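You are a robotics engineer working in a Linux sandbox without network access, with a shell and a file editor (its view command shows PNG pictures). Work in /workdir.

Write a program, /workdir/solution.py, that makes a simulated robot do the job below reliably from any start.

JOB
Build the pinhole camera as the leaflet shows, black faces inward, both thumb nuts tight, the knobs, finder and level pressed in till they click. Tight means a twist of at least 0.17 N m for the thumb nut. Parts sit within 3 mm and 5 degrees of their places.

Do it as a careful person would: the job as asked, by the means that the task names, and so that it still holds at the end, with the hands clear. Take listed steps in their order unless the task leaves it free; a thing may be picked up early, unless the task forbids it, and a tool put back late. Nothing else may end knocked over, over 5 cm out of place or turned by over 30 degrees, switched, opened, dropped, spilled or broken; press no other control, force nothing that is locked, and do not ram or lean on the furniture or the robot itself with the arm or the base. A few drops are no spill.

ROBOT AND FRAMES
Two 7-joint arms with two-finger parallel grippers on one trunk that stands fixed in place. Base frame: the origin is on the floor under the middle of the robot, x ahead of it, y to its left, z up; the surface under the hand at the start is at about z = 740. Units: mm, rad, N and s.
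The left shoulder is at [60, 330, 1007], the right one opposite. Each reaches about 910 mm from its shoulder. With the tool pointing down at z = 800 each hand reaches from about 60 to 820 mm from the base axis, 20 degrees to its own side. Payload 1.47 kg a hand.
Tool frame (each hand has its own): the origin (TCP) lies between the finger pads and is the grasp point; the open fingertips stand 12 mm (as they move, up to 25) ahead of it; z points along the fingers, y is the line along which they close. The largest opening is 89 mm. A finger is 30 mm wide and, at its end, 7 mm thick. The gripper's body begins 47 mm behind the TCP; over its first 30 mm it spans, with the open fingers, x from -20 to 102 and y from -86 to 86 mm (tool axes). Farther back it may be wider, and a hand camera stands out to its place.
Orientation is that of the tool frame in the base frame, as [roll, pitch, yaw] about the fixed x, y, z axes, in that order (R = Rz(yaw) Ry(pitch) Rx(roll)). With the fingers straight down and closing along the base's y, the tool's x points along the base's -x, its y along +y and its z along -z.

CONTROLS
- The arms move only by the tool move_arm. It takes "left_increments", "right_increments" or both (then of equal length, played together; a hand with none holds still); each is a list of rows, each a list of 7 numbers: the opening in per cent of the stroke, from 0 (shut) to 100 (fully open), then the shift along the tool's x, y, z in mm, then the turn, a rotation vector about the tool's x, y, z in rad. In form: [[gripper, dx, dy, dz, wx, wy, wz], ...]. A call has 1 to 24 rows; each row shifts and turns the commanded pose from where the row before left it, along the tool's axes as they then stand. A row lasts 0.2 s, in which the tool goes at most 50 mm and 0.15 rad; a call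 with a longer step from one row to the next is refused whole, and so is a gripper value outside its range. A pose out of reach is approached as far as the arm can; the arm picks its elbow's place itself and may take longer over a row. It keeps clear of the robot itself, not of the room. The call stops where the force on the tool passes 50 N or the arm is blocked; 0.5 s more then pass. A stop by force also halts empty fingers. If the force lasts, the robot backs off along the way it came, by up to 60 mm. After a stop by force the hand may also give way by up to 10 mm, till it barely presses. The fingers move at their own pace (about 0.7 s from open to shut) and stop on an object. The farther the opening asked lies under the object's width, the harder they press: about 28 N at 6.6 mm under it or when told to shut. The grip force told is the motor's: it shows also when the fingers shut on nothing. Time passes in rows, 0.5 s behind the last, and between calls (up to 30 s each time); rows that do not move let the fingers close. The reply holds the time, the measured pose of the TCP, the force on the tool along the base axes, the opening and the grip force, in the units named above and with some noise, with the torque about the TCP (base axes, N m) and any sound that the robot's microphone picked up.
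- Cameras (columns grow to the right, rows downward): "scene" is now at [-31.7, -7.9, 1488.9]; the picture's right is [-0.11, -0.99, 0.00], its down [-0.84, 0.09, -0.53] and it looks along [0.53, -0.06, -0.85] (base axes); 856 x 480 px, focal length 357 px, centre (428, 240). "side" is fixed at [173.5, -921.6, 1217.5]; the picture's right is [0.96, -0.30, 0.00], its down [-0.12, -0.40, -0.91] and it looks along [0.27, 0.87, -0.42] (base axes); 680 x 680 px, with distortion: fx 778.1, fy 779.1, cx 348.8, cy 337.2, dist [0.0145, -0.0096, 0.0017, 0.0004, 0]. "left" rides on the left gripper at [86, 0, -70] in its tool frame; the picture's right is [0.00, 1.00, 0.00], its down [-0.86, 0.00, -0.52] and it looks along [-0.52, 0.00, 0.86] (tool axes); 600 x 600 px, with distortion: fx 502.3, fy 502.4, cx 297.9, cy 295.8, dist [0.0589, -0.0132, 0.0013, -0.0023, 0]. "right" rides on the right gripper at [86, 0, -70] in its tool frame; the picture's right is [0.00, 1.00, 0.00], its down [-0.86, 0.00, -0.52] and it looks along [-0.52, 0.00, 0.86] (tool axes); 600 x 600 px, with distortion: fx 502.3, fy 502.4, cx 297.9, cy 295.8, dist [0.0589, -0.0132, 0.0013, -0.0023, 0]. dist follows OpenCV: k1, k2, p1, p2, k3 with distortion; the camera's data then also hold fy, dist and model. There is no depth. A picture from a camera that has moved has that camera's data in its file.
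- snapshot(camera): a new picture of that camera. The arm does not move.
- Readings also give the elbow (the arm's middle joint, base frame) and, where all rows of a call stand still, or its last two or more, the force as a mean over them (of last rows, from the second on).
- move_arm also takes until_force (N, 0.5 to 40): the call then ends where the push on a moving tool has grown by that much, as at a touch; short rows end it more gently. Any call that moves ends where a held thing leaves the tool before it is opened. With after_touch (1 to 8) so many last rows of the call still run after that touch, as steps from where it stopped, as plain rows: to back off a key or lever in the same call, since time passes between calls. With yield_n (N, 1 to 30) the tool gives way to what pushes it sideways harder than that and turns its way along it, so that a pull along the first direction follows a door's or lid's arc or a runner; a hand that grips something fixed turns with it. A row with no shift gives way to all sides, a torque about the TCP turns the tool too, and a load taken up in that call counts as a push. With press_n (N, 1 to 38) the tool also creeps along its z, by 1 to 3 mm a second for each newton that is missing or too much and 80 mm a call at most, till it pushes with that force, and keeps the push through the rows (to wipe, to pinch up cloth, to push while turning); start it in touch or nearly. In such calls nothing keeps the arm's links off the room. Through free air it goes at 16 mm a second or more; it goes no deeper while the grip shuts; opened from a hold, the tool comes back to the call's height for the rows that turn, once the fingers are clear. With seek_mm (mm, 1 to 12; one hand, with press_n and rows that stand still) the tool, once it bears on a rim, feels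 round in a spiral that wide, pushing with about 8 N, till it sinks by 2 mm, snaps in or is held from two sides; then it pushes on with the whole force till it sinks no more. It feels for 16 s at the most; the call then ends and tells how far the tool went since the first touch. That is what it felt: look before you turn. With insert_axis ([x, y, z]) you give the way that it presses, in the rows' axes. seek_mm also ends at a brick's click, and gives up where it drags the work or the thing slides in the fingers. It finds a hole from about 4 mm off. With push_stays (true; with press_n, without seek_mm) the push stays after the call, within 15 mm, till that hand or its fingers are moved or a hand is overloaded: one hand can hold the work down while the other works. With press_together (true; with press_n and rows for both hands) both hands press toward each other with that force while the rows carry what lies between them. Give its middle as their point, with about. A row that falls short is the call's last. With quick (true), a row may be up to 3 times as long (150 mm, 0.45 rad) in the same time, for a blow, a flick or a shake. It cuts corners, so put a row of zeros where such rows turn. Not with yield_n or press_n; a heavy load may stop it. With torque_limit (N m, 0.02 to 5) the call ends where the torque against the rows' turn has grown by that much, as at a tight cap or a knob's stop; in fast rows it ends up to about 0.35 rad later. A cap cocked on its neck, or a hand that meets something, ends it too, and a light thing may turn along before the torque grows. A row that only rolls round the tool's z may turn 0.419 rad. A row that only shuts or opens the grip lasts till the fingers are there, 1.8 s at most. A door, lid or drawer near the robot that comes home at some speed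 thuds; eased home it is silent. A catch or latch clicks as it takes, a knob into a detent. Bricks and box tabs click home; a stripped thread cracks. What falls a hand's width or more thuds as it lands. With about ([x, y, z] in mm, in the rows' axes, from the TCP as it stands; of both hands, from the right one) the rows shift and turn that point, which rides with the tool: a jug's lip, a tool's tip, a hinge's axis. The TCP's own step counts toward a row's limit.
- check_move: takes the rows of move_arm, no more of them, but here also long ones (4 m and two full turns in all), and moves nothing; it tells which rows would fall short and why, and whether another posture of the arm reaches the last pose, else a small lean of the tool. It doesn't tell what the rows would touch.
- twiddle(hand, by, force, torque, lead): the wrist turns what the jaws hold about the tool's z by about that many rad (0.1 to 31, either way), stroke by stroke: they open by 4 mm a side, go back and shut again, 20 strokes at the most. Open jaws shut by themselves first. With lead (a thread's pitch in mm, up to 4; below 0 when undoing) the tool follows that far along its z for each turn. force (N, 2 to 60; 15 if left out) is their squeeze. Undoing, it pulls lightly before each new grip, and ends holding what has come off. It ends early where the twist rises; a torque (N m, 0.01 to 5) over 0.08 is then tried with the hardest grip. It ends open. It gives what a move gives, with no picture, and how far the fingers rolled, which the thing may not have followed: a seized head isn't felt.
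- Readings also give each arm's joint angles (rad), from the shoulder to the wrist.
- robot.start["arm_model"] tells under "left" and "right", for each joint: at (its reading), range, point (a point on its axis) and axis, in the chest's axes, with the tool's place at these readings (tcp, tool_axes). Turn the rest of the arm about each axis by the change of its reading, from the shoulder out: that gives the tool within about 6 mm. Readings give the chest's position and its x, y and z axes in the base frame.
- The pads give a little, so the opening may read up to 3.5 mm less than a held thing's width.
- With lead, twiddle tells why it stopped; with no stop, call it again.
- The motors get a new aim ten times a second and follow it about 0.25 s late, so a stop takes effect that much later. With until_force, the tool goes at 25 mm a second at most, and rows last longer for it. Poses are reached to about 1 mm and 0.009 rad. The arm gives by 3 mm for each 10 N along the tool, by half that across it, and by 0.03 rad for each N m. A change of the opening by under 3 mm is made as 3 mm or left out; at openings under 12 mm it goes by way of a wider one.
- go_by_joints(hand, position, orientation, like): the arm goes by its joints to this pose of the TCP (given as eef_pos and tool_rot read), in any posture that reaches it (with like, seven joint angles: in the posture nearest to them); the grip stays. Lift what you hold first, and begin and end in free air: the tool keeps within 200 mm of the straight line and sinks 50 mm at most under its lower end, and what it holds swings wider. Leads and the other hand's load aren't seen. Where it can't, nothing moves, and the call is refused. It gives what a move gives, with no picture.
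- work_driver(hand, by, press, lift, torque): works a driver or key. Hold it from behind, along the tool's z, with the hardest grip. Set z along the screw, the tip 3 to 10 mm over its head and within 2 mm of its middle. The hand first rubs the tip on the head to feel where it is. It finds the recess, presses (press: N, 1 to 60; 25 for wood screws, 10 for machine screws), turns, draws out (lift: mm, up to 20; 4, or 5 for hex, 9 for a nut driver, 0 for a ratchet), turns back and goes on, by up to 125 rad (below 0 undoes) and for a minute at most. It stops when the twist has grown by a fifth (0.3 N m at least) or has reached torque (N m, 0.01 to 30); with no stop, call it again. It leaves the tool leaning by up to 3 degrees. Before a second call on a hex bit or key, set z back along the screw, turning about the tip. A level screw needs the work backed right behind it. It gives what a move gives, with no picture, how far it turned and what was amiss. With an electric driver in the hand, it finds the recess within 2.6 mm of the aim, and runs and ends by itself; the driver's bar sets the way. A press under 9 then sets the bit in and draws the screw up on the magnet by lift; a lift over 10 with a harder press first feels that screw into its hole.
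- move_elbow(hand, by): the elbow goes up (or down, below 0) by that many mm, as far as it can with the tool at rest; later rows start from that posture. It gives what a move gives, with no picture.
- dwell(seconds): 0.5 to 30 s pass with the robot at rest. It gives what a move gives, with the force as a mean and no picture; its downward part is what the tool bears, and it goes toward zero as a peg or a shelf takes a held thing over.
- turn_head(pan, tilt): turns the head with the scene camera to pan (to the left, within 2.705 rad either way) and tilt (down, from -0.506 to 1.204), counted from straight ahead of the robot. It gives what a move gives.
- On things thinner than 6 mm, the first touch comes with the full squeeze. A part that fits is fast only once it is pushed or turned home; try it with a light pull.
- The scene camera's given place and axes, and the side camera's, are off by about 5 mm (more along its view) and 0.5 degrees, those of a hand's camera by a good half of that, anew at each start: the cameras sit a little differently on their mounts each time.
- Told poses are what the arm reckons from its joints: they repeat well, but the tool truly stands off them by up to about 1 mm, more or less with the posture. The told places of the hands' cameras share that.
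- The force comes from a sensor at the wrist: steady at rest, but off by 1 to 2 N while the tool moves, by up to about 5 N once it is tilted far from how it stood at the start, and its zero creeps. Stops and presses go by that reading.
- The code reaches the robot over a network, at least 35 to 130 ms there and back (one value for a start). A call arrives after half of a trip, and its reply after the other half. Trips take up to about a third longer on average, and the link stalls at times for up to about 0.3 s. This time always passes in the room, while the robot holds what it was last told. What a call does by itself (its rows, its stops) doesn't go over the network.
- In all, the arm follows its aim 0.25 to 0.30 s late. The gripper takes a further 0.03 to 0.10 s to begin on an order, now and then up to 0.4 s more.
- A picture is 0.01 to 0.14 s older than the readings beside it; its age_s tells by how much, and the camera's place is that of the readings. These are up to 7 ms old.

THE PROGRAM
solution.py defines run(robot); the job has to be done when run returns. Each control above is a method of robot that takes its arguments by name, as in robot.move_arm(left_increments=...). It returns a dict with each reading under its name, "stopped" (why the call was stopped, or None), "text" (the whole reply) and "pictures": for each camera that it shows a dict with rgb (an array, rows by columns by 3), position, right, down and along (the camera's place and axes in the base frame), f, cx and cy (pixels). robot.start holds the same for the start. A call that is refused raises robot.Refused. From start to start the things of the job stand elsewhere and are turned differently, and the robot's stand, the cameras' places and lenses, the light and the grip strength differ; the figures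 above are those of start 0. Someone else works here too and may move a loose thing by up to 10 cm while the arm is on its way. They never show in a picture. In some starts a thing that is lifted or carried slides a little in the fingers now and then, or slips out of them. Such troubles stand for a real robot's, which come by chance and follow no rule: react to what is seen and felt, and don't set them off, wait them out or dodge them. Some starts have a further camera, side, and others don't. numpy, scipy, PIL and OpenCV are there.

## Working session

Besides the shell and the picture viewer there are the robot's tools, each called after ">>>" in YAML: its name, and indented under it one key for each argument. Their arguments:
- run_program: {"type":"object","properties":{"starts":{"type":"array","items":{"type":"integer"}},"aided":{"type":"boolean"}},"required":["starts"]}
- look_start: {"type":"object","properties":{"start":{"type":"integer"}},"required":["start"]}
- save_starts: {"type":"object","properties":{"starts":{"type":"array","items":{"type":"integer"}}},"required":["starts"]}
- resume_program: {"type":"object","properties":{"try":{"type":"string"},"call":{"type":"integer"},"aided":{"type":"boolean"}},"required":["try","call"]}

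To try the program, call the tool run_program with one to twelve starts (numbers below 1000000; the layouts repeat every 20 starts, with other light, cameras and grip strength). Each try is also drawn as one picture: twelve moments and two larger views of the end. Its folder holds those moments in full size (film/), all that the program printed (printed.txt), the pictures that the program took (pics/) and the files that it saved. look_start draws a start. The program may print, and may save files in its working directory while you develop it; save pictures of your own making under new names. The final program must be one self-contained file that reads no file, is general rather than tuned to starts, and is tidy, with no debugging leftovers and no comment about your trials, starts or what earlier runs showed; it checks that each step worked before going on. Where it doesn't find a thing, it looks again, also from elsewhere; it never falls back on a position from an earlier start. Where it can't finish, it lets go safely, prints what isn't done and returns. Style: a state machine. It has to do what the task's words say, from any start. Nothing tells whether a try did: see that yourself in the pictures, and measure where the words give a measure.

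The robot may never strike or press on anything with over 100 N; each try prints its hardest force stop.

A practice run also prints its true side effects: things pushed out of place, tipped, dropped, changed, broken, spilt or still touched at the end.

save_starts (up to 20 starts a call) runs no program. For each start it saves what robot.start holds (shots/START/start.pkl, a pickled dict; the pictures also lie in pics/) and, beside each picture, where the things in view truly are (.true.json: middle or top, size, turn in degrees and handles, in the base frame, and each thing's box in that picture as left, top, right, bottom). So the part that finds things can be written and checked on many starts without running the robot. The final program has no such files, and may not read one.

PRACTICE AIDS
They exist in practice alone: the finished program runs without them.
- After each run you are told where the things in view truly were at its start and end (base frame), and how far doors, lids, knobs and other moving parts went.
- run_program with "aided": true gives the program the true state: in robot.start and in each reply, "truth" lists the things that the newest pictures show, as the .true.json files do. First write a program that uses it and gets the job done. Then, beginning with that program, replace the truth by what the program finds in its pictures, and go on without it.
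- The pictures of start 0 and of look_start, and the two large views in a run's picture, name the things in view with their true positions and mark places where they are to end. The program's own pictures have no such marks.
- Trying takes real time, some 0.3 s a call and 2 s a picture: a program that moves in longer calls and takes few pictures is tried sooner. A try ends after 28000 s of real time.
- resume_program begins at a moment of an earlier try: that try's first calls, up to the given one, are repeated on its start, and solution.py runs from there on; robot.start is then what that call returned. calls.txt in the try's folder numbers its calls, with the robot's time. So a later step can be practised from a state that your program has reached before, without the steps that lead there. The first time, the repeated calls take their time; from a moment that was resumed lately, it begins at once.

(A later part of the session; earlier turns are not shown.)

```bash
cd /workdir/dev; cat p08_bench.py p10_cell.py
```

```text
# ---------------------------------------------------------------- what is on the table

LOOSE = ("front panel", "end block", "film roll", "finder", "level", "thumb nut", "knob")
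SMALL = ("finder", "level", "thumb nut", "knob")
FOUND, SURE, CLEAR = 0.65, 0.9, 1.15


def level(T):
    """A pose set flat on the table."""
    return pose((T[0, 3], T[1, 3], TABLE), rot((0, 0, yaw_of(T))))


def loaded(holder):
    """A holder together with the parts that are always in it."""
    parts = [(KINDS[name].shape, slot) for name, slot in SLOTS[holder.name] if name not in LOOSE]
    return Kind(holder.name, joined([(holder.shape, np.eye(4))] + parts), "pine")


@functools.lru_cache(maxsize=8)
def assembled(steps, with_base=True):
    """The parts of some steps on their seats, as one shape in the base's frame."""
    parts = [(KINDS[STEPS[step][0]].shape, STEPS[step][1]) for step in steps]
    return joined([(KINDS["base"].shape, np.eye(4))] * with_base + parts)


def spun_like(kind, T, model):
    """A round part's pose T, spun about its axis to be most like another."""
    if kind.spin:
        return T
    x = T[:3, :3].T @ model[:3, 0]
    return T @ turn(z=math.atan2(x[1], x[0]))


class Thing:
    def __init__(self, kind, T):
        self.kind, self.T, self.slotted = kind, T, False

    @property
    def solid(self):
        return self.kind.shape, self.T

    @property
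    def middle(self):
        return apply(self.T, self.kind.shape.middle)


class Bench:
    """The table, the loose things on it and the camera as far as it is built."""

    def __init__(self):
        self.table, self.things, self.clutter, self.built = None, [], [], []
        self.mistakes = []

    @property
    def base(self):
        return self.named("base")[0]

    def build(self, step):
        """Notes that a step is done: from now on its part belongs to the base."""
        self.built.append(step)
        self.base.kind = Kind("base", assembled(tuple(self.built)), "walnut black pine")

    def named(self, *names):
        return [thing for thing in self.things if thing.kind.name in names]

    def solids(self, *without):
        return [thing.solid for thing in self.things if thing not in without] + self.clutter

    def floor(self, places, without=()):
        """The height of the table, a holder or the camera's top at places (x, y)."""
        z = np.full(np.shape(places)[:-1], TABLE)
        tops = [(holder.T, holder.kind.shape.boxes[0, 1]) for holder in self.named(*SLOTS) if holder not in without]
        if self.named("base") and self.base not in without:
            closed = any(STEPS[step][0] == "top plate" for step in self.built)
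            tops.append((self.base.T, (90, 28, LID) if closed else (90, 40, DECK)))
        for T, top in tops:
            z = z + top[2] * (np.abs((places - T[:2, 3]) @ T[:2, :2]) < top[:2]).all(-1)
        return z

    def read(self, view, *without):
        return Reading(view, self.table, self.solids(*without))

    def finds(self, kind, readings, places, keep=3, without=()):
        """What is found of a kind at places, the best first."""
        found, floor = [], functools.partial(self.floor, without=without)
        for place in places:
            near = [r for r in readings if r.view.within(r.view.project(place), -kind.shape.radius)]
            if near:
                found.append(best_of([Find(kind, T, near, self.solids(*without), odd=odd)
                                      for T, odd in search(kind, near, place, floor, keep)]))
        distinct = []
        for find in sorted(found, key=lambda find: -find.merit):
            room = np.sort(kind.shape.hi - kind.shape.lo)[1] * 0.7
            if find.merit > FOUND and all(norm(find.middle - other.middle) > room for other in distinct):
                distinct.append(find)
        return distinct

    def add(self, kind, T, readings):
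        self.things.append(Thing(kind, T))
        for reading in readings:
            reading.cover(kind.shape, T, grow=1.0)
        return self.things[-1]

    def missing(self, name):
        wanted = sum(part == name for step, (part, _) in enumerate(STEPS) if step not in self.built)
        return (wanted if KINDS[name].jaws else 1) - len(self.named(name))

    def seek(self, name, readings, least=FOUND):
        """Adds the things of a kind that aren't known yet, as far as the readings show them."""
        kind, count = KINDS[name], self.missing(name)
        if count > 0:
            sought = loaded(kind) if name in SLOTS else kind
            finds = self.finds(sought, readings, seeds(kind, readings, count + 3 + len(self.mistakes), self.floor))
            if kind.jaws:
                finds = [find for find in finds if find.evidence > 0 and margin_in(self.table, find.middle[:2]) > 3]
            for find in finds:
                find.merit -= 0.35 * sum(kind is other and norm(find.middle - place) < 25
                                         for other, place in self.mistakes)
            for find in sorted(finds, key=lambda find: -find.merit)[:count]:
                if find.merit > least:
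                    note("seek", name, find.middle, find.T[2, 2], find.merit, find.purity, find.support)  #D
                    thing = self.add(kind, find.T, readings)
                    if name in SLOTS:
                        self.unpack(thing, readings)
                    elif name == "leaflet":
                        self.add(PROP, level(thing.T), readings)

    def refind(self, thing, views, thorough):
        """Finds a known thing again in close views; if thorough, however it lies and is turned."""
        kind, shape, others, view = thing.kind, thing.kind.shape, self.solids(thing), views[0]
        readings, near = [self.read(each, thing) for each in views], near_to(others, shape, thing.T)
        middle = thing.middle + nudge(shape, thing.T, readings[0], 8, 9)
        middle = view.on_level(view.project(middle), thing.middle[2])
        finds = [Find(kind, T, readings, others) for T in (thing.T, snap(shape, thing.T, view, 10, near))]
        finds.append(Find(kind, pose(middle - thing.middle) @ thing.T, readings, others, odd=True))
        if thorough and not thing.slotted:
            finds += self.finds(kind, readings, [middle], 10, (thing,))
        best = best_of(finds)
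        if thorough and kind.name in SMALL:
            centre = apply(best.T, shape.centroid)
            best = best_of([best] + [Find(kind, T, readings, others, odd)
                                     for T, odd in search_edges(kind, view, centre, self.floor(centre[:2]), near)])
        if thorough and best.support < 0.75 and not thing.slotted:
            sight = (view.eye - best.middle) / (view.eye - best.middle)[2]
            starts = [finds[-1].T] + [pose(lift * sight) @ best.T for lift in (0, 9, 18)]
            leaning = best_of([Find(kind, T, readings, others, lean=0.2) for T in starts])
            note("leaning", best.support, leaning.support, apart(best.T, leaning.T))  #D
            sunk = leaning.T[2, 3] - shape.lowest(leaning.T[:3, :3]) < TABLE - 2.5
            best = leaning if leaning.support > best.support + 0.12 and not sunk else best
        if thorough and (kind.spin == 1 or abs(best.T[2, 2]) < 0.9 and not kind.ends_alike):
            centre = apply(best.T, shape.centroid)
            about = snap(shape, pose(centre) @ turn(z=math.pi) @ pose(-centre) @ best.T, view, 6, near)
            best = told_apart(best, Find(kind, about, readings, others), views, near)
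        self.doubt = best  #D
        sure = best.merit > SURE and best.evidence > 2 or best.support > (0.38 if thing.slotted else 0.7)
        return best if sure else None

    def unpack(self, holder, readings):
        """Adds the parts in a holder's slots."""
        slots = [(KINDS[name], slot) for name, slot in SLOTS[holder.kind.name]]
        holder.T = max((level(holder.T), level(holder.T) @ turn(z=math.pi)), key=lambda T: sum(
            total_score(kind.shape, [T @ slot], readings)[0, 0] for kind, slot in slots))
        for kind, slot in slots:
            find = Find(kind, holder.T @ slot, readings, [holder.solid])
            if kind.name not in LOOSE or find.purity > -0.3 and find.support > 0.45:
                self.add(kind, holder.T @ slot, readings).slotted = True

    def survey(self, views, head, names):
        """Reads pictures from above, and one from the head, for the kinds named."""
        readings = [Reading(view) for view in views + [head]]
        if self.table is None:
            self.table = table_outline(readings)
        for reading in readings:
            reading.keep_to(self.table)
            for shape, T in self.solids():
                reading.cover(shape, T, grow=1.0)
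        close = readings[:-1]
        for name in names:
            if name == SMALL[0] and not self.clutter:
                self.mark_clutter(readings)
            known = len(self.things)
            self.seek(name, readings if name == "leaflet" else close)
            for thing in self.things[known:]:
                readings[-1].cover(*thing.solid, grow=10.0)

    def mark_clutter(self, readings):
        for reading in readings:
            for place, radius in clutter_in(reading):
                if all(shape.distance(apply(inv(T), (*place, TABLE + 5))[None])[0] > 25
                       for shape, T in self.solids()):
                    shape = Shape([cyl(2 * min(radius, 60), (0, 100), "print")], step=30)
                    self.clutter.append((shape, shift(*place, TABLE)))
        for reading, solid in itertools.product(readings, self.clutter):
            reading.cover(*solid)


# ---------------------------------------------------------------- moving and looking

PINCH = np.array([0.0, 0.0, 16.0])


@functools.lru_cache(maxsize=None)
def blanket(height):
    """A layer over the whole table that stands for things whose places aren't known."""
    return Shape([box(1000, 1600, (0, height), "print")], step=500), shift(500, 0, TABLE)


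def slide_cost(shape, A, B, pinch):
    """The evidence that it takes to believe in a slide from pose A to B. A turn about the pinch
    or a slide downward is likelier than any other."""
    x, y, z = apply(B @ inv(A), pinch) - pinch
    return 0.25 * gone(shape, A, B) + 0.7 * math.hypot(x, y, max(z, 0))


class Cell:
    """The robot at its bench."""

    def __init__(self, robot):
        self.robot, self.rig, self.bench = robot, Rig(robot), Bench()
        self.arms, self.surveyed = self.rig.arms, False

    def obstacles(self, height=75, more=()):
        return Obstacles([*self.bench.solids(), *more, blanket(height if self.surveyed else 105)])

    def make_room(self, arm):
        for other in self.arms:
            if other is not arm and not other.parked:
                self.park(other)

    def move(self, arm, goal, more=()):
        """Moves an arm to goal, over what is in the way and any more solids; tells whether it got there."""
        for _ in range(2):
            paths = itertools.islice(routes(arm, goal, self.obstacles(more=more)), 0, 9, 2)
            path = next((path for path in paths if len(path) < 24 and arm.reaches(path)), None)
            if path is None:
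                break
            if arm.follow(path, rest=1):
                return True
            note("SHORT", arm.hand, apart(arm.T, goal), arm.stopped, arm.q)  #D
            if arm.stopped and "force" in arm.stopped:
                raise Trouble(f"the {arm.hand} arm has met something")
        note("no route", arm.hand, goal[:3, 3])  #D
        return False

    def travel(self, arm, goal):
        self.make_room(arm)
        return self.move(arm, goal)

    def park(self, arm, more=()):
        """Takes an arm up and aside, where its camera sees its half of the table."""
        for heading in (0, 0.8, -0.8):
            if self.move(arm, arm.viewpoint((480, arm.side * 390, TABLE), 540, heading), more):
                break
        arm.parked = True

    def withdraw(self, arm):
        """Draws an empty hand back along its fingers and up."""
        back = arm.aim @ shift(z=-20)
        arm.follow([back, cleared(back, arm.balls(), self.obstacles())], stride=15)

    def within_reach(self, plan):
        """Asks the robot whether the arm can go through a plan."""
        arm, path = plan.arm, []
        here, q = arm.aim, arm.q
        for site in (plan.pick, plan.place):
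            above = raised(site.tool, 90)
            leg, q = swing(arm.chain, here, q, above)
            path, here = path + leg[2:-1:2] + [above, site.tool, above], above
        self.make_room(arm)
        return len(path) < 24 and arm.reaches(path[:-1])

    def plumb(self, arm, place, gap):
        """A handy pose of the tool at a place, with the fingers straight down."""
        tools = [pose(place, self.bench.base.T[:3, :3] @ rot(k * math.pi / 4 * UP) @ DOWN) for k in range(8)]
        Q, costs = arm.chain.solve(tools, arm.q)
        obstacles = Obstacles(self.bench.solids())
        costs += 0.3 * np.abs(Q[:, 6] - arm.q[6]) - [room_for([tool], gap, obstacles, 3.0) for tool in tools]
        return tools[costs.argmin()]

    def head_view(self):
        return View(self.robot.snapshot(camera="scene")["pictures"]["scene"])

    def view_of(self, arm, target, far, leans=(0.3, 0.54, 0.1), heading=None, without=(), unlike=()):
        """A picture of a point from a pose that the arm gets to easily, or None. The line of sight
        may be hidden by the things without, and is to differ from those of the views unlike."""
        outward = math.atan2(target[1] - arm.side * 330, target[0] - 60)
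        choices = grid((far, far + 60, far + 140), np.arange(-5, 7) * math.pi / 6, leans)
        tools = np.array([arm.viewpoint(target, *choice) for choice in choices])
        Q, costs = arm.chain.solve(tools, arm.q)
        for k, (distance, bearing, lean) in enumerate(choices):
            costs[k] += (distance - far) / 30 + 0.4 * leans.index(lean) + (
                0.3 * abs(Q[k, 6] - arm.q[6]) if heading is None else 2 * abs(wrap(bearing - outward - heading)))
            costs[k] += sum(8 * max(0.0, 0.9 - angle_between((tools[k] @ arm.mount)[:3, 3] - target, view.eye - target))
                            for view in unlike)
        obstacles, balls, tries = self.obstacles(40), arm.balls(), 0
        for k in np.argsort(costs)[:np.isfinite(costs).sum()]:
            eye = (tools[k] @ arm.mount)[:3, 3]
            hidden = any(shape.cast(apply(inv(T), eye), (target - eye)[None] @ T[:3, :3], 4.0)[0][0] < 0.9
                         for shape, T in self.bench.solids(*without))
            if not hidden and is_free([tools[k]], balls, obstacles):
                if self.travel(arm, tools[k]):
                    return arm.look()
                tries += 1
                if tries == 4:
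                    break
        return None

    def look_for(self, names, first=None):
        """Looks over the table, patch by patch, as long as things of the kinds named are missing.
        A doubtful find counts only when no patch has shown a better one."""
        places, views = grid((380, 620), (0, 320, -320)), []
        if first is not None:
            places = [first[:2]] + sorted(places, key=lambda place: norm(place - first[:2]))
        for x, y in places:
            if all(self.bench.missing(name) <= 0 for name in names):
                return
            arms = sorted(self.arms, key=lambda arm: 150 * arm.parked - arm.side * y)
            looks = (self.view_of(arm, np.array([x, y, TABLE]), 360, (0.1, 0.3), 0, self.bench.things) for arm in arms)
            for view in itertools.islice(filter(None, looks), 1):
                if view.sees(self.bench.base.middle[None])[0]:
                    self.locate_base(view)
                views.append(view)
                readings = [self.bench.read(view)]
                for name in names:
                    self.bench.seek(name, readings, CLEAR)
                show("search", view, [t.solid for t in self.bench.named(*names)] + [self.bench.base.solid])  #D
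        readings = [self.bench.read(view) for view in views]
        for name in names:
            self.bench.seek(name, readings)

    def calibrate(self, arm):
        """Measures how an arm's camera sits, from views of the base, and finds the base exactly."""
        base = self.bench.base
        target = base.T[:3, 3] + 35 * UP
        views = [self.view_of(arm, target, far, (lean,), heading, (base,)) for heading, lean, far in
                 ((0, 0.1, 260), (1.9, 0.54, 240), (0, 0.7, 240), (-1.9, 0.54, 240))]
        views = [view for view in views if view]
        readings, results = [Reading(view) for view in views], []
        for T in (base.T, base.T @ turn(z=math.pi)) if len(views) > 1 else ():
            for _ in range(2):
                for view in views:
                    view.T = view.tool @ arm.mount
                offsets = [-nudge(base.kind.shape, level(T), reading) for reading in readings]
                mount, T, share = calibrate(base.kind.shape, level(T), views, arm.mount, offsets)
            results.append((share, mount, T))
        share, mount, T = max(results, key=lambda result: result[0], default=(0, None, None))
        note("calibrate", arm.hand, len(views), [r[0] for r in results])  #D
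        if share < 0.62:
            raise Trouble("the base can't be made out")
        arm.mount, base.T = mount, level(T)

    def locate_base(self, view, others=()):
        """Fits the camera, as far as it is built, to a view; tells whether it was seen."""
        base = self.bench.base
        shape, others = base.kind.shape, list(others) + self.bench.solids(base)

        def fitted(T, loose):
            freedom = (loose, loose, 0.02, 0.0002, 0.0002, 0.01 * loose)
            return fit(shape, level(T), [view], freedom, others=near_to(others, shape, T), reaches=COARSE[1:])

        T, share, evidence = fitted(base.T, 1.2)
        note("base", (T - base.T)[:3, 3], wrap(yaw_of(T) - yaw_of(base.T)) * 57.3, share, evidence)  #D
        if share < 0.55:
            starts = [snap(shape, base.T @ turn(z=yaw), view, 12, others) for yaw in (0, -0.05, 0.05)]
            if evidence < 35:
                reading = Reading(view, self.bench.table, others)
                places = seeds(base.kind, [reading], 3, self.bench.floor) + [base.middle]
                finds = self.bench.finds(base.kind, [reading], places, 3, (base,))
                starts += [min((find.T, find.T @ turn(z=math.pi)), key=lambda T: apart(T, base.T)[1])
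                           for find in finds[:2]]
            moved = max((fitted(start, 4.0) for start in starts), key=lambda result: result[2])
            note("base moved?", (moved[0] - base.T)[:3, 3], moved[1:])  #D
            if moved[2] > max(1.25 * evidence + 8, 30):
                T, share, evidence = moved
        if evidence > 18:
            base.T = level(T)
        return evidence > 18

    def find_base(self, arm):
        """Looks for the base past the part in the fingers: from either side, then from higher up."""
        for lift, side in ((0, 0), (0, 1), (90, 0), (180, 1)):
            view = self.look_aside(arm, side, lift)
            if self.locate_base(view, [(arm.load[0], view.tool @ arm.load[1])]):
                show("aside", view, [self.bench.base.solid])  #D
                return view
        raise Trouble("the camera isn't made out")

    def locate_host(self, view, names, others):
        """The base's frame as the built parts named have it, which may sit a little off."""
        bench = self.bench
        if not names:
            return bench.base.T
        host = assembled(tuple(step for step in bench.built if STEPS[step][0] in names), False)
        rest = assembled(tuple(step for step in bench.built if STEPS[step][0] not in names))
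        T, share, _ = fit(host, bench.base.T, [view], (0.4, 0.4, 0.02, 0.0002, 0.0002, 0.004), bench.base.T[:3, :3],
                          others=[(rest, bench.base.T), *others])
        note("host", (inv(bench.base.T) @ T)[:3, 3], wrap(yaw_of(T) - yaw_of(bench.base.T)) * 57.3, share)  #D
        return level(T)

    def fit_load(self, arm, view, H, loose=False):
        """Fits the pose H of the part in the fingers to a view; returns the pose and its evidence.
        A part can roll only in a shallow grip, and a slight rise is the view's error of depth."""
        shape, axes, about = arm.load[0], view.tool[:3, :3], apply(view.tool, PINCH)
        start, others = view.tool @ H, [self.bench.base.solid]
        trials = [(start, (0.6, 0.25, 0.1, 0.003, 0.003, 0.002))]
        if loose:
            shallow = tip_at(arm.gap) - apply(H, shape.points)[:, 2].min() < 14
            roll = 0.01 if shallow else 0.002
            swings = [(0, pitch) for pitch in (0, -0.035, 0.035, -0.08, 0.08, -0.2, 0.2)]
            swings += [(-0.035, 0), (0.035, 0)] * int(shallow)
            swung = [twist(np.array([0, 0, 0, *swing, 0]), axes, about) @ start for swing in swings]
            trials = [(T, (0.6, 0.3, 0.6, roll, 0.03, 0.002)) for T in swung]
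            for T in swung[:1] + swung[3:7]:
                trials.append((snap(shape, T, view, 12, others, axes.T[::2]), (2, 0.3, 2, roll, 0.05, 0.002)))
        results = [fit(shape, T, [view], freedom, axes, about, others, COARSE[1:] if loose else FINE)
                   for T, freedom in trials]
        T, share, evidence = max(results, key=lambda result: result[2] - slide_cost(shape, start, result[0], about))
        rise, sight = (apply(T @ inv(start), about) - about)[2], about - view.eye
        if loose and 0 < rise < 2.5:
            T = pose(sight * rise / max(-sight[2], 60)) @ T
        D = inv(view.tool) @ T @ inv(H)  #D
        note("loose" if loose else "load", apply(D, PINCH) - PINCH, rotvec(D)[:2] * 57.3, share, evidence)  #D
        return inv(view.tool) @ T, evidence

    def has_slid(self, arm, view, held, slid):
        """Whether a view speaks clearly for the second of two fits of the part in the fingers."""
        shape, poses = arm.load[0], view.tool @ np.array([held[0], slid[0]])
        gains, areas = self.bench.read(view).score(shape, poses)
        lead = slid[1] - held[1] + 15 * (gains[1] - gains[0]) / (areas.max() + 200)
        doubt = (0.5 + 0.05 * abs(held[1])) * (1 if gone(shape, *poses) > 2 else 4)
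        note("lead", lead, "needs", doubt + slide_cost(shape, *poses, apply(view.tool, PINCH)))  #D
        return lead > doubt + slide_cost(shape, *poses, apply(view.tool, PINCH))

    def look_aside(self, arm, side=0, lift=0):
        """A picture from a little before or behind the camera; the hand then comes back."""
        here, obstacles = arm.aim, Obstacles(self.bench.solids())
        up = cleared(raised(here, lift), arm.balls(), self.obstacles())
        asides = sorted((pose(60 * k * self.bench.base.T[:3, 1]) @ up for k in BOTH),
                        key=lambda T: T[:3, 3] @ -(here @ arm.mount)[:3, 2], reverse=bool(side))
        aside = next((T for T in asides if is_free(between(up, T, 6), arm.balls(), obstacles, 10.0)
                      and arm.reaches([up, T])), raised(up, 30))
        arm.follow([up, aside], stride=20, rest=1)
        view = arm.look()
        arm.follow([up, here], stride=20, rest=1)
        return view

    def measure_load(self, arm, view):
        """Looks whether the part has slid in the fingers, and makes sure of a long slide."""
        shape, H = arm.load
        held, slid = (self.fit_load(arm, view, H, loose) for loose in (False, True))
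        moved = self.has_slid(arm, view, held, slid)
        if moved and gone(shape, held[0], slid[0]) > 2:
            show("slid", view, [(shape, view.tool @ slid[0]), (shape, view.tool @ held[0])])  #D
            view = self.look_aside(arm)
            held, slid = (self.fit_load(arm, view, T) for T, _ in (held, slid))
            moved = self.has_slid(arm, view, held, slid)
            show("slid2", view, [(shape, view.tool @ slid[0]), (shape, view.tool @ held[0])])  #D
            note("SLID" * int(moved))  #D
        arm.load = shape, (slid if moved else held)[0]

    def hold_down(self, arm, point, worker):
        """Sets the shut fingertips on a point and bears down, leaning away from the other hand,
        which is to spin about its z at the pose worker. Tells whether there was a way."""
        tips, radii = hand_balls(0)
        away = math.atan2(*(point - worker[:3, 3])[1::-1])
        tools = []
        for lean, bearing, spin in grid((0.3, 0.45, 0.6), (0, -0.6, 0.6), np.arange(4) * QUARTER):
            T = turn(z=away + bearing) @ turn(y=lean) @ turn(z=spin) @ pose(rotation=DOWN)
            points = apply(T, tips[radii == 0])
            tools.append(pose(point - points[points[:, 2] < points[:, 2].min() + 0.5].mean(0)) @ T)
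        sweep = Shape([cyl(216, (-160, -45), "print"), cyl(130, (-400, 25), "print")], step=200)
        Q, costs = arm.chain.solve(tools, arm.q)
        obstacles = Obstacles(self.bench.solids())
        for k, tool in enumerate(tools):
            room = Obstacles([(sweep, worker)]).room(apply(tool, tips), radii, 60.0)
            free = room > 20 and room_for([raised(tool, 4)], 0, obstacles) > 2
            costs[k] += tilts(tool) + 0.1 * abs(Q[k, 6] - arm.q[6]) - room / 20 if free else np.inf
        arm.grip = 0.0
        for k in np.argsort(costs)[:min(np.isfinite(costs).sum(), 8)]:
            if self.move(arm, raised(tools[k], 22)) and arm.reaches([raised(tools[k], -4)]):
                arm.follow([raised(tools[k], lift) for lift in (16, 11, 7, 4, 2, 0, -2, -4)], until_force=4)
                arm.play([[0.0] * 7] * 5, press_n=10, push_stays=True)
                note("held down", arm.hand, tilts(tools[k]) * 57.3, (arm.T - tools[k])[:3, 3], arm.force)  #D
                return True
        return False
```

```bash
cd /workdir/dev; cat p09_plan.py; cat /tmp/s7.py
```

```text
# ---------------------------------------------------------------- planning a pick and a place

BACK_OFF, ROOMY, STEEPEST = 45.0, 5.0, math.radians(62)
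GAZE = turn(y=-0.545)


class Grasp:
    """The tool's pose G in a part's frame when the jaws are shut on its width. The grasps of a
    family differ only by a shift."""

    def __init__(self, G, width, cost, family):
        self.G, self.width, self.cost, self.family = G, width, cost, family


def finger_poses(kind, jaw):
    """The tool's poses for a jaw, with their angles: at some depths past each of its aims, and as
    deep as the table allows under a part that lies on it."""
    y, u, up = jaw.frame[:3, 1], jaw.frame[:3, 0], jaw.frame[:3, 2]
    points, radii = hand_balls(round(jaw.width))
    floors = [(-rest[2] * (k, k, 1), kind.shape.lowest(rest)) for rest in kind.rests if abs(rest[2] @ y) < 0.1
              for k in (BOTH if kind.spin != 1 else (1,))]
    for (a, height), angle in grid(jaw.aims, np.radians(range(-165 if kind.spin == 1 else 0, 181, 15))):
        z = math.sin(angle) * u - math.cos(angle) * up
        G = pose(apply(jaw.frame, (a, 0, height)) - tip_at(jaw.width) * z, np.column_stack([cross(y, z), y, z]))
        deepest = [(far - 1.2 - (apply(G, points) @ down + radii).max()) / (z @ down)
                   for down, far in floors if z @ down > 0.45]
        for depth in [depth for depth in deepest if depth < 21] + [2, 4, 6.5, 9, 12, 16, 21]:
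            yield G @ shift(z=depth), angle


@functools.lru_cache(maxsize=None)
def grasps(kind):
    """The ways to hold a part. A good one covers much of it, near its middle, and goes deep."""
    found, itself = [], Obstacles([(kind.shape, np.eye(4))])
    for jaw in kind.jaws:
        faces = apply(jaw.frame, [(a, 0, z) for u0, u1, z0, z1 in jaw.faces
                                  for a in np.arange(u0 + 0.5, u1) for z in np.arange(z0 + 0.5, z1)])
        points, radii = hand_balls(round(jaw.width + 4))
        reach, tried = tip_at(jaw.width), set()
        for G, angle in finger_poses(kind, jaw):
            cell, local = (angle, *np.round(G[:3, 3] / 1.5)), apply(inv(G), faces)
            back = reach - local[:, 2]
            held = local[(back > 0.5) & (back < 34) & (np.abs(local[:, 0]) < np.minimum(14, 11 + 0.8 * back))]
            span = math.sqrt(held.var(0).sum()) if len(held) > 8 and cell not in tried else 0.0
            tried.add(cell)
            if span > 1.6 and itself.room(apply(G, points), radii, 1.0) > 0.6:
                lever, deep = norm(cross(kind.shape.middle - G[:3, 3], G[:3, 2])), reach - held[:, 2].min()
                cost = (jaw.cost + 4 / min(span, 6) + 8 / deep + 0.25 * np.clip(11 - deep, 0, 5)
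                        + 0.02 * (lever + deep + max(deep - 20, 0)))
                found += [Grasp(G @ turn(z=roll), jaw.width, cost, (jaw.axis, angle, roll)) for roll in (0, math.pi)]
    return found


def tilts(tools):
    return np.arccos(np.clip(-tools[..., 2, 2], -1, 1))


def room_for(poses, gap, obstacles, enough=ROOMY):
    """The least room that the hand has at poses."""
    points, radii = swept(poses, *hand_balls(round(gap)))
    floor = (points[:, 2] - radii).min() - TABLE
    return floor if floor < 0 else min(3 * floor - 1.5, obstacles.room(points, radii, enough))


def backed(tool, *distances):
    return [tool @ shift(z=-distance) for distance in distances]


class Site:
    """Where a part is taken or let go: its pose, the tool's, the opening, and how much too high."""

    def __init__(self, part, tool, gap, early):
        self.part, self.tool, self.gap, self.early = part, tool, gap, early


def opening(tool, width, obstacles):
    """Ways to come at a part: the opening, no height, and the cost of the tightness."""
    shut = room_for([tool], width, obstacles)
    for spare, cost in ((16, 0.0), (10, 0.4), (6, 1.2)):
        gap = min(max(width + spare, 13), STROKE)
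        room = shut if shut < 1 else min(shut, room_for(backed(tool, 0, 12, 26, BACK_OFF), gap, obstacles))
        if room >= 1:
            yield gap, 0.0, cost + 2.5 * (1 / room - 1 / ROOMY)


def letting_go(tool, width, obstacles, fall):
    """Ways to let a part go: the opening, the height over its seat, and their cost."""
    gap = max(width + 6, 13)
    for early in np.linspace(0, fall, 1 + math.ceil(fall / 2)):
        high = raised(tool, early)
        room = room_for([high], width, obstacles)
        if room >= 0.9:
            room = min(room, room_for([raised(high, 12), raised(high, 30)], width, obstacles),
                       room_for(backed(high, 0, 12, 30), gap, obstacles))
        if room >= 0.9:
            yield gap, early, 0.15 * early + 2 * (1 / room - 1 / ROOMY)
            if room > 2.5:
                return


class Sites:
    """The poses that a part has, or may get if a fall is given, and how the arms can serve them."""

    def __init__(self, poses, solids, fall=None, costs=0.0, steepest=STEEPEST):
        self.poses, self.obstacles, self.fall, self.costs = np.array(poses), Obstacles(solids), fall, costs
        self.steepest, self.strains, self.ways = steepest, {}, {}

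    def leaning(self, grasp):
        tools = self.poses @ grasp.G
        askew = np.abs(tools[:, 2, 1])
        fair = (tilts(tools) < self.steepest) & (askew < (0.3 if self.fall is not None or len(self.poses) > 4 else 0.55))
        flat = np.maximum(tilts(tools @ GAZE) - 0.8, 0) * (self.fall is not None)
        return np.where(fair, 2.5 * tilts(tools) ** 2 + 4 * flat ** 2 + 6 * askew + self.costs, np.inf)

    def strain(self, arm, grasp):
        """For each pose, how awkward the arm stands; the same for all grasps of a family."""
        if (arm, grasp.family) not in self.strains:
            self.strains[arm, grasp.family] = costs = self.leaning(grasp)
            fair = np.flatnonzero(np.isfinite(costs))
            tools = self.poses[fair] @ grasp.G
            Q, strain = arm.chain.solve(np.concatenate([tools, raised(tools, 90)]), arm.q)
            for k, q, cost in zip(fair, Q, strain.reshape(2, -1).max(0)):
                free = np.isfinite(cost) and self.obstacles.room(*arm.chain.forearm(q)) > 10
                costs[k] += cost + 0.1 * abs(q[6] - arm.q[6]) if free else np.inf
        return self.strains[arm, grasp.family]

    def way(self, grasp, k):
        if (grasp, k) not in self.ways:
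            tool = self.poses[k] @ grasp.G
            ways = (opening(tool, grasp.width, self.obstacles) if self.fall is None
                    else letting_go(tool, grasp.width, self.obstacles, self.fall))
            self.ways[grasp, k] = min(((cost, Site(self.poses[k], tool, gap, early)) for gap, early, cost in ways),
                                      key=lambda way: way[0], default=(np.inf, None))
        return self.ways[grasp, k]

    def best(self, arm, grasp):
        """The cheapest site for an arm and a grasp, after its cost."""
        strain, best = self.strain(arm, grasp), (np.inf, None)
        for k in np.argsort(strain):
            if strain[k] >= best[0] - 0.1:
                break
            cost, site = self.way(grasp, k)
            best = (cost + strain[k], site) if cost + strain[k] < best[0] else best
        return best


class Plan:
    def __init__(self, arm, grasp, pick, place, cost):
        self.arm, self.grasp, self.pick, self.place, self.cost, self.then = arm, grasp, pick, place, cost, None
        self.sort = arm, grasp.family, *np.round(pick.tool[:3, 0]), *np.round(place.tool[:3, 0])


def plans(kind, picks, places, arms):
    """Ways to take a part from one of picks to one of places, the cheapest first.

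    arms maps each arm to the cost of using it.
    """
    bounds = [(grasp.cost + extra + picks.strain(arm, grasp).min() + places.strain(arm, grasp).min(), arm, grasp)
              for grasp in grasps(kind) if np.isfinite(picks.leaning(grasp).min(initial=np.inf)
                                                       + places.leaning(grasp).min(initial=np.inf))
              for arm, extra in arms.items()]
    waiting = []
    for bound, arm, grasp in sorted(bounds, key=lambda item: item[0]) + [(np.inf, None, None)]:
        waiting.sort(key=lambda plan: plan.cost)
        while waiting and waiting[0].cost < bound + 0.3:
            yield waiting.pop(0)
        if not np.isfinite(bound):
            return
        first, pick = picks.best(arm, grasp)
        second, place = places.best(arm, grasp) if pick else (np.inf, None)
        if place:
            waiting.append(Plan(arm, grasp, pick, place, grasp.cost + arms[arm] + first + second))


def squared(kind, T):
    """A round part's pose spun about its axis so that its y is level."""
    if kind.spin or abs(T[2, 2]) > 0.995:
        return T
    return T @ turn(z=math.atan2(T[2, 1], T[2, 0]))


def alike(kind, T):
    return [squared(kind, T) @ likeness for likeness in kind.likenesses()]


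def free_spots(kind, bench, solids):
    """Three places on the table with room for a part, the handiest first, each with its cost."""
    places = np.array([(x, y, TABLE + 10) for x, y in grid(range(280, 700, 20), range(-460, 461, 20))])
    room = np.min([shape.distance(apply(inv(T), places)) for shape, T in solids]
                  + [margin_in(bench.table, places[:, :2])], 0) - kind.shape.radius
    worth = np.minimum(room, 50) - 0.08 * np.linalg.norm((places[:, :2] - (470, 0)) * (1.5, 0.6), axis=1)
    spots = []
    for k in np.argsort(-worth):
        if len(spots) < 3 and all(norm(places[k] - spot) > 90 for spot, _ in spots):
            spots.append((places[k], 0.03 * (worth.max() - worth[k])))
    return spots


def rests_from(kind, T):
    """The ways in which a part may be put down: those of its kind, and as it lay at pose T."""
    ups = np.array(alike(kind, T))[:, 2, :3]
    lay = max(kind.rests, key=lambda rest: (ups @ rest[2]).max())
    return [rest for rest in kind.stands if not np.allclose(rest, lay)] + [lay]


def stages(kind, rests, bench, solids):
    """Free places on the table where a part may be put down to be taken anew."""
    obstacles, poses, costs = Obstacles(solids), [], []
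    for (spot, cost), rest, yaw in grid(free_spots(kind, bench, solids), rests, np.arange(12) * math.pi / 6):
        spins = (0, math.pi) if kind.spin != 1 and abs(rest[2, 2]) < 0.5 else (0,)
        for R in (rot(yaw * UP) @ rest @ rot(spin * UP) for spin in spins):
            T = pose((*(spot - R @ kind.shape.middle)[:2], TABLE + kind.shape.lowest(R)), R)
            points = apply(T, kind.shape.points[::3])
            if obstacles.room(points, np.zeros(len(points))) > 12:
                poses.append(T)
                costs.append(cost)
    fall = 5.0 if kind.name in ("level", "thumb nut") else 1.0
    return Sites(np.reshape(poses, (-1, 4, 4)), solids, fall, np.array(costs))


def leading_on(kind, stops, goals, arms, limit=np.inf):
    """Adds to the cost of each of stops that of the way on to goals, which must be under limit."""
    again, onward = Sites(stops.poses, stops.obstacles.solids), np.full(len(stops.poses), np.inf)
    for goal in goals:
        for plan in itertools.islice(plans(kind, again, goal, arms), 150):
            costs = plan.cost - again.best(plan.arm, plan.grasp)[0] + again.strain(plan.arm, plan.grasp)
            for k in np.flatnonzero(costs < np.minimum(onward - 0.5, plan.cost + 3)):
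                onward[k] = min(onward[k], costs[k] + again.way(plan.grasp, k)[0])
            if plan.cost > min(limit, onward.min() + 3):
                break
    stops.costs = stops.costs + np.where(onward < limit, onward, np.inf)
    return stops


def servings(kind, sites, arm):
    """The cheaper ways for an arm to serve one of sites: cost, grasp and site, none much like another."""
    ways = {}
    for grasp in sorted(grasps(kind), key=lambda grasp: grasp.cost):
        key = grasp.family, *np.round(apply(grasp.G, (0, 0, tip_at(grasp.width))) / 16)
        if key not in ways and np.isfinite(sites.leaning(grasp).min()):
            cost, site = sites.best(arm, grasp)
            if site:
                ways[key] = cost + grasp.cost, grasp, site
    return sorted(ways.values(), key=lambda way: way[0])[:40]


def meeting(kind, giver, give, taker, take):
    """A pose in the air for a part in which both arms hold it easily, or None."""
    across = unit(give.G[:3, 2] - take.G[:3, 2] - (give.G - take.G)[:3, 3] / 250)
    other = unit(cross(across, np.eye(3)[np.abs(across).argmin()]))
    frame = pose(kind.shape.middle, np.column_stack([other, across, cross(other, across)]))
    poses = np.array([shift(450, 0, TABLE + 230) @ turn(z=yaw + math.pi * (giver.side > 0)) @ turn(y=pitch) @ inv(frame)
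                      for yaw, pitch in grid((0, -0.5, 0.5), np.arange(12) * math.pi / 6)])
    costs = sum(arm.chain.solve(poses @ grasp.G, arm.q)[1] + tilts(poses @ grasp.G) ** 2
                for arm, grasp in ((giver, give), (taker, take)))
    return poses[costs.argmin()] if costs.min() < 8 else None


def handovers(kind, picks, seats, arms):
    """Plans by which one hand takes a part and gives it to the other, which goes on by plan.then."""
    pairs = [(first[0] + second[0], giver, first, taker, second) for giver, taker in itertools.permutations(arms)
             for first, second in grid(servings(kind, picks, giver), servings(kind, seats, taker))]
    for cost, giver, (_, give, pick), taker, (_, take, seat) in sorted(pairs, key=lambda pair: pair[0])[:1500]:
        hand = Obstacles([(hand_shape(round(give.width + 12)), give.G)])
        if hand.room(*swept(backed(take.G, 0, BACK_OFF), *hand_balls(round(take.width + 16)))) > 12:
            part = meeting(kind, giver, give, taker, take)
            if part is not None:
                plan = Plan(giver, give, pick, Site(part, part @ give.G, give.width + 12, 0.0), cost)
                plan.then = Plan(taker, take, Site(part, part @ take.G, take.width + 16, 0.0), seat, cost)
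                yield plan

import sys; sys.path.insert(0,'/workdir/dev')
from off import *
import glob
def gv(run,n):
    d,items=pickle.load(open(glob.glob(f'/workdir/runs/{run}/v{n:03d}_*')[0],'rb')); d.pop('_tones',0)
    v=View.__new__(View); v.__dict__.update(d); v.rgb=cv2.imdecode(d['rgb'],1)[...,::-1].copy(); v.blinds=[(finger_shape(round(d['gap'])),v.tool)]
    return v,items
def case(run,step,ns,T0=None,plan=True):
    print('=====',run,step); j=ck(run,step); j.within_reach=lambda p:True; b=j.bench
    vs=[gv(run,n) for n in ns]; T=vs[0][1][0][1]
    th=min(b.named(j.kind.name),key=lambda t:norm(t.T[:3,3]-T[:3,3])); th.T=T if T0 is None else T0(T); th.slotted=False; j.thing=th
    for k in range(len(vs)):
        f=b.refind(th,[v for v,_ in vs[:k+1]],True); f=b.doubt; print('found',f.middle,f.T[2,:3],f.merit,f.support)
    th.T=f.T; t=time.time()
    try: j.make_plan(); print('place',j.plan.place.part[:3,3],j.plan.place.part[2,:3])
    except Trouble as e: print('TROUBLE',e)
    print('t',time.time()-t); return j
if __name__=='__main__':
    case('024_start41',11,(66,67)); case('024_start40',11,(63,64)); case('024_start50',11,(61,)); case('024_start44',3,(25,))
    for r in ('024_start48','024_start49'):
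        n=int(sorted(glob.glob(f'/workdir/runs/{r}/v*inspect*'))[-1].split('/v')[-1][:3]); case(r,8,(n,))
```

```bash
cd /workdir/dev; cat p03_parts.py
```

```text
# ---------------------------------------------------------------- the kit
# A part's frame is that of the finished camera: x to the right as seen from the front, y to the
# back, z up from the part's seat.

DECK, WALL, POST = 14.0, 70.0, 101.0
LID = DECK + WALL + 8.0
QUARTER = math.pi / 2
BOTH = (-1, 1)


def hole(x, y, z, diameter, axis=2, paint="black"):
    return (np.array([x, y, z], float), diameter, axis, paint)


def base_shape():
    solids = [box(179.1, 79.0, (0, DECK), "walnut"), box(139.4, 43.2, (DECK, DECK + 0.1), "black"),
              box(60.2, (-39.8, -39.5), (2, DECK - 2), "white")]
    pins = ((80, 13, 9.5, 3.4), (80, -13, 9.5, 3.4), (53, 0, 10, 3), (31, -15.2, 14, 2.5),
            (31, 2, 14, 2.5), (31, 16, 30, 2.6))
    for k in BOTH:
        solids += [cyl(d, (DECK, DECK + h), "brass", (k * x, y)) for x, y, h, d in pins]
        solids.append(cyl(5.5, (DECK, POST - 0.5), "steel", (k * 80, 0)))
    return Shape(solids)


def tray_shape():
    solids = [box(249.9, 209.8, (0, 18), "pine")] + [box((k * 62, k * 70), (40, 95), (18, 28), "pine") for k in BOTH]
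    solids += [cyl(2.6, (18, 36), "brass", (x, -75)) for x in (35, 95)]
    return Shape(solids, [hole(x, -10, 18, d) for x, d in ((-95, 6), (-35, 6), (30, 9.4), (95, 6))], step=4)


def block_shape():
    solids = [box((-10, 5), 65.8, (0, WALL), "walnut"), box((5, 10), 43, (0, WALL), "walnut"),
              box((10, 10.1), 42, (2, WALL - 1), "black")]
    solids += [box((5, 10), (k * 28.5, k * 32.9), (0, WALL), "walnut") for k in BOTH]
    holes = [hole(0, 0, WALL, 7), hole(0, 0, 0, 7)] + [hole(0, k * 13, 0, 6) for k in BOTH]
    return Shape(solids, holes, step=2.0)


def panel_shape(front):
    """A side panel, lined with black on its +y face; the front one has rails on both faces."""
    solids = [box(148.6, 5.8, (0, 69.7), "pine"), box(138, (2.9, 3.0), (2, 68.7), "black")]
    if not front:
        return Shape(solids, [hole(0, y, 35, 17, 1, "red") for y in (-2.9, 3.0)], step=2.0)
    for k, (way, paint) in itertools.product(BOTH, ((-1, "brass"), (1, "black"))):
        solids += [box((k * 15.5, k * 18.9), (way * 2.9, way * 7), (0, 66), paint),
                   box((k * 12, k * 18.9), (way * 7, way * 9), (0, 66), paint)]
    return Shape(solids, [hole(0, y, 35, 17.8, 1, "steel") for y in (-2.9, 3.0)], step=2.0)


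def top_shape():
    holes = [hole(k * 80, 0, z, 7) for k in BOTH for z in (0, 8)]
    holes += [hole(k * 53, 0, z, 5.3) for k in BOTH for z in (0, 8)] + [hole(27.5, 0, 8, 5.3)]
    corners = [(4.55 * a, 4.55 * b, 8) for a, b in ((-1, -1), (1, -1), (1, 1), (-1, 1))]
    return Shape([box(180, 55.8, (0, 8), "walnut"), box(139, 43, (-0.05, 0), "black")], holes,
                 list(zip(corners, corners[1:] + corners[:1])), step=2.0)


def finder_shape():
    solids = [box(27.6, 18, (0, 4.5), "green"), box(27.6, 18, (23, 25.6), "green"),
              box(7.6, 7.6, (-5.3, 0), "steel")]
    solids += [box((k * 9.4, k * 13.8), 18, (4.5, 23), "green") for k in BOTH]
    return Shape(solids, step=1.2)


def tube(layers, bore):
    """Coaxial cylinders (diameter, top, paint), one on the other, with a bore through them."""
    bottoms = [0] + [top for _, top, _ in layers]
    return Shape([cyl(d, (z, top), paint) for z, (d, top, paint) in zip(bottoms, layers)],
                 [hole(0, 0, 0, bore), hole(0, 0, bottoms[-1], bore)], step=1.5)


class Jaw:
    """A way to pinch a part along one of its axes, over width, on faces that are rectangles
    (u0, u1, v0, v1), with the fingers aimed at one of the points aims (u, v). u and v are the other
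    two axes in their order; frame has them for its x and z."""

    def __init__(self, axis, width, faces, aims, cost=0.0):
        self.axis, self.width, self.faces, self.aims, self.cost = axis, width, faces, aims, cost
        u, v = np.delete(np.eye(3), axis, 0)
        self.frame = pose(UP * width / 2 * (axis == 2), np.column_stack([u, cross(v, u), v]))


class Kind:
    """A sort of thing.

    tints: the paints that show where it is. rests: how it can lie, as turns from upright; the
    first few (usual) are the likely ones, and stands are those in which it may be put down.
    spin: its likeness under turns about z (1, 2 or 0 for round). entry: heights over its seat
    where it meets something to go on or into; hosts names such parts. fall: how far over its
    seat it may be let go.
    """

    def __init__(self, name, shape, tints, rests=((0, 0, 0),), spin=1, ends_alike=False,
                 jaws=(), entry=(), fall=0.0, usual=1, stands=((0, 0, 0),), hosts=()):
        self.name, self.shape, self.spin, self.jaws = name, shape, spin, jaws
        self.tints = [PAINT[t] for t in tints.split()]
        self.rests, self.usual = [rot(r) for r in rests], usual
        self.stands, self.hosts = [rot(r) for r in stands], hosts
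        self.ends_alike, self.entry, self.fall = ends_alike, entry, fall

    def likenesses(self):
        """The poses in which it looks as it does at rest."""
        count = self.spin or 24
        spins = [turn(z=2 * math.pi * i / count) for i in range(count)]
        if self.ends_alike:
            spins += [shift(z=self.shape.hi[2]) @ turn(y=math.pi) @ S for S in spins]
        return spins


UPRIGHT, OVER = (0, 0, 0), (math.pi, 0, 0)
BACK, FACE = (-QUARTER, 0, 0), (QUARTER, 0, 0)
LEFT, RIGHT = (0, -QUARTER, 0), (0, QUARTER, 0)


def grid(*ranges):
    return list(itertools.product(*ranges))


def rod_jaw(width, height):
    return Jaw(1, width, [(-1, 1, 0, height)], grid((-7, 0), (height, height - 9, height / 2)))


def slab_jaws(axis, thickness, width, height):
    """Across a slab's faces at its top, or across its narrow sides."""
    aims = [(0, height), (0, height - 10), (0, height / 2), (0, 12)]
    return (Jaw(axis, thickness, [(-width / 2, width / 2, 0, height)], aims[:2]),
            Jaw(1 - axis, width, [(-thickness / 2, thickness / 2, 0, height)], aims, 1.5))


RAILS = Jaw(0, 37.8, [(-9, -3, 0, 66), (3, 9, 0, 66)], grid((-15, -14, 14, 15), (44, 54)), 1.0)
KINDS = {kind.name: kind for kind in (
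    Kind("rack", Shape([box(279.7, 209.7, (0, 22), "pine"), cyl(3, (22, 40), "brass", (95, -75))], step=4), "pine"),
    Kind("tray", tray_shape(), "pine"),
    Kind("leaflet", Shape([box(423.8, (0, 2), (0, 303), "print"), box(420, (2, 2.1), (2, 301), "black")], step=8),
         "white", rests=((-math.radians(30), 0, 0),)),
    Kind("base", base_shape(), "walnut black"),
    Kind("roller", Shape([cyl(10.5, (0, 64), "steel")], [hole(0, 0, z, d, paint=paint) for z in (0, 64)
                                                        for d, paint in ((10.5, "white"), (4.7, "black"))], step=1.5), "white", (UPRIGHT, RIGHT), 0, True,
         [rod_jaw(10.5, 64)], (30,), 6),
    Kind("baffle", Shape([box(7.9, 28.8, (0, 68.5), "black")], step=1.5), "black",
         (UPRIGHT, RIGHT, BACK), 2, False, slab_jaws(0, 8, 29, 68.5), (14,), 6),
    Kind("film roll", tube([(24.7, 1.5, "black"), (24.4, 23.5, "red"), (24.4, 41.5, "white"),
                            (24.4, 63.5, "red"), (24.7, 65, "steel")], 6.3),
         "red", (UPRIGHT, RIGHT), 0, True, [rod_jaw(25, 65)], (10,), 3),
    Kind("spool", tube([(25, 1.3, "white"), (12, 63.5, "white"), (25, 64.8, "white")], 6),
         "white", (UPRIGHT, RIGHT), 0, True,
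         [Jaw(1, 25, [(-1, 1, 52, 65)], [(0, 65)]), Jaw(1, 12, [(-1, 1, 2, 63)], [(0, 36)], 1.0)],
         (10,), 3),
    Kind("end block", block_shape(), "walnut", (UPRIGHT, LEFT, RIGHT, BACK, FACE), 1, False,
         (Jaw(1, 66, [(-10, 10, 0, 70)], [(0, 70), (0, 58), (0, 35), (0, 12)]),
          Jaw(0, 20, [(-21, 21, 0, 70)], [(0, 70), (0, 35), (-33, 35), (33, 35)], 1.0)),
         (POST - DECK, 9.5), 2),
    Kind("front panel", panel_shape(True), "pine black", (UPRIGHT, BACK, FACE), 1, False,
         (Jaw(1, 18, [(-19, -12, 0, 66), (12, 19, 0, 66)], [(0, 70)]), RAILS), (WALL,), 2, usual=3,
         hosts=("end block",)),
    Kind("window panel", panel_shape(False), "pine black", (UPRIGHT, BACK, FACE), 1, False,
         (Jaw(1, 6, [(-74, 74, 0, 70)], [(0, 70)]), Jaw(2, 70, [(-74, 74, -3, 3)], grid((-56, -44, 44, 56), (0,)), 1.5)),
         (WALL,), 2, stands=(), hosts=("end block",)),
    Kind("pinhole plate", Shape([box(29.9, 2.4, (0, 68.7), "brass")], step=1.5), "brass",
         (UPRIGHT, BACK), 2, False, slab_jaws(1, 2.5, 30, 68.7), (66,), 18, stands=(BACK,),
         hosts=("front panel",)),
    Kind("top plate", top_shape(), "walnut", (UPRIGHT, OVER), 1, False,
         [Jaw(1, 56, [(-90, 90, 0, 8)], grid((0, -25, 25, -50, 50), (8, 5)))], (POST - DECK - WALL,), 8),
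    Kind("thumb nut", Shape([cyl(25, (3.3, 14), "brass"), cyl(14, (0, 3.3), "brass")],
                            [hole(0, 0, 14, 7), hole(0, 0, 0, 7)], step=1.2), "brass",
         (UPRIGHT, (0, 0.85, 0), RIGHT, OVER), 0, False,
         [Jaw(1, 25, [(-1, 1, 3.3, 14)], grid((-4, -2, 0, 3, 6), (2, 5, 8, 11, 14)))],
         (POST - LID,), 0, stands=(UPRIGHT, RIGHT)),
    Kind("knob", Shape([cyl(24.4, (3, 15.8), "grey"), cyl(13.8, (0, 3), "grey"),
                        cyl(3.8, (-15, 0), "steel")], [hole(0, 0, 15.8, 23.1, paint="grey")], step=1.2), "grey",
         (RIGHT, OVER, (0, 1.05, 0)), 0, False,
         [Jaw(1, 24.4, [(-1, 1, 3, 15.8)], grid((-4, -2, 0, 3), (4, 7, 10, 13, 16))),
          Jaw(1, 4, [(-1, 1, -15, 0)], grid((-2, 0, 2), (-13, -11, -9, -7)))], (15,), 4, 3,
         stands=(RIGHT,), hosts=("top plate",)),
    Kind("level", Shape([cyl(18, (0, 12.7), "steel"), cyl(4, (-5, 0), "steel")],
                        [hole(0, 0, 13.5, d, paint="lime") for d in (15.3, 7.6)], step=1.2), "lime",
         (UPRIGHT, RIGHT, OVER, (0, 0.62, 0)), 0, False, [Jaw(1, 18, [(-1, 1, 0, 12.7)], grid((-4, -2, 0, 3, 6), (0, 3, 6, 9, 12, 14)))],
         (5,), 1, stands=(RIGHT,), hosts=("top plate",)),
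    Kind("finder", finder_shape(), "green", (BACK, UPRIGHT, RIGHT, OVER, (0, 0.487, 0)), 2, False,
         (Jaw(0, 28, [(-9, 9, 0, 25.7)], grid((-9, -6, -3, 0), (13, 17, 21, 25.7))),
          Jaw(1, 18, [(-13.5, 13.5, 0, 25.7)], grid((-8, -4, 0), (13, 19, 25.7)))), (5,), 2,
         stands=(BACK,), hosts=("top plate",)),
    Kind("shutter", Shape([box(29.6, 3.25, (0, 83.6), "blue"), box(29.6, 7.8, (83.6, 96), "blue")],
                          step=1.5), "blue", (UPRIGHT, BACK), 2, False,
         (Jaw(1, 8, [(-15, 15, 84, 96)], [(0, 96)]),
          Jaw(0, 30, [(-1.5, 1.5, 0, 84), (-4, 4, 84, 96)], [(0, 96), (0, 48)] + grid((-8, -7, 7, 8), (90, 96)), 1.5)),
         (66,), 6,
         stands=(BACK,), hosts=("front panel",)),
)}

PROP = Kind("prop", Shape([box(440, (0, 240), (0, 3), "print"), box(440, (100, 240), (3, 160), "print")], step=50), "")

# Where the kit's holders keep their parts, in the holder's frame.
SLOTS = {
    "rack": [("baffle", shift(x, -75, 4) @ turn(z=QUARTER)) for x in (-95, -15)]
    + [("spool", shift(95, -75, 22)), ("front panel", shift(-50, 5, 4)),
       ("window panel", shift(-50, 80, 4)), ("pinhole plate", shift(95, 5, 4)),
       ("shutter", shift(95, 80, 4))],
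    "tray": [("roller", shift(x, -75, 18)) for x in (35, 95)] + [("top plate", shift(0, 67.3, 28))],
}

# The leaflet's steps in their order: each part with its seat in the base's frame.
STEPS = (
    [("roller", shift(k * 31, 16, DECK)) for k in BOTH]
    + [("baffle", shift(k * 31, -6.6, DECK)) for k in BOTH]
    + [("film roll", shift(-53, 0, DECK)), ("spool", shift(53, 0, DECK)),
       ("end block", shift(-80, 0, DECK)), ("end block", shift(80, 0, DECK) @ turn(z=math.pi)),
       ("front panel", shift(0, -25, DECK)), ("window panel", shift(0, 25, DECK) @ turn(z=math.pi)),
       ("pinhole plate", shift(0, -20, DECK)), ("top plate", shift(0, 0, DECK + WALL))]
    + [("thumb nut", shift(k * 80, 0, LID)) for k in BOTH]
    + [("knob", shift(k * 53, 0, LID)) for k in BOTH]
    + [("level", shift(27.5, 0, LID)), ("finder", shift(0, 0, LID)), ("shutter", shift(0, -30, DECK))])
```

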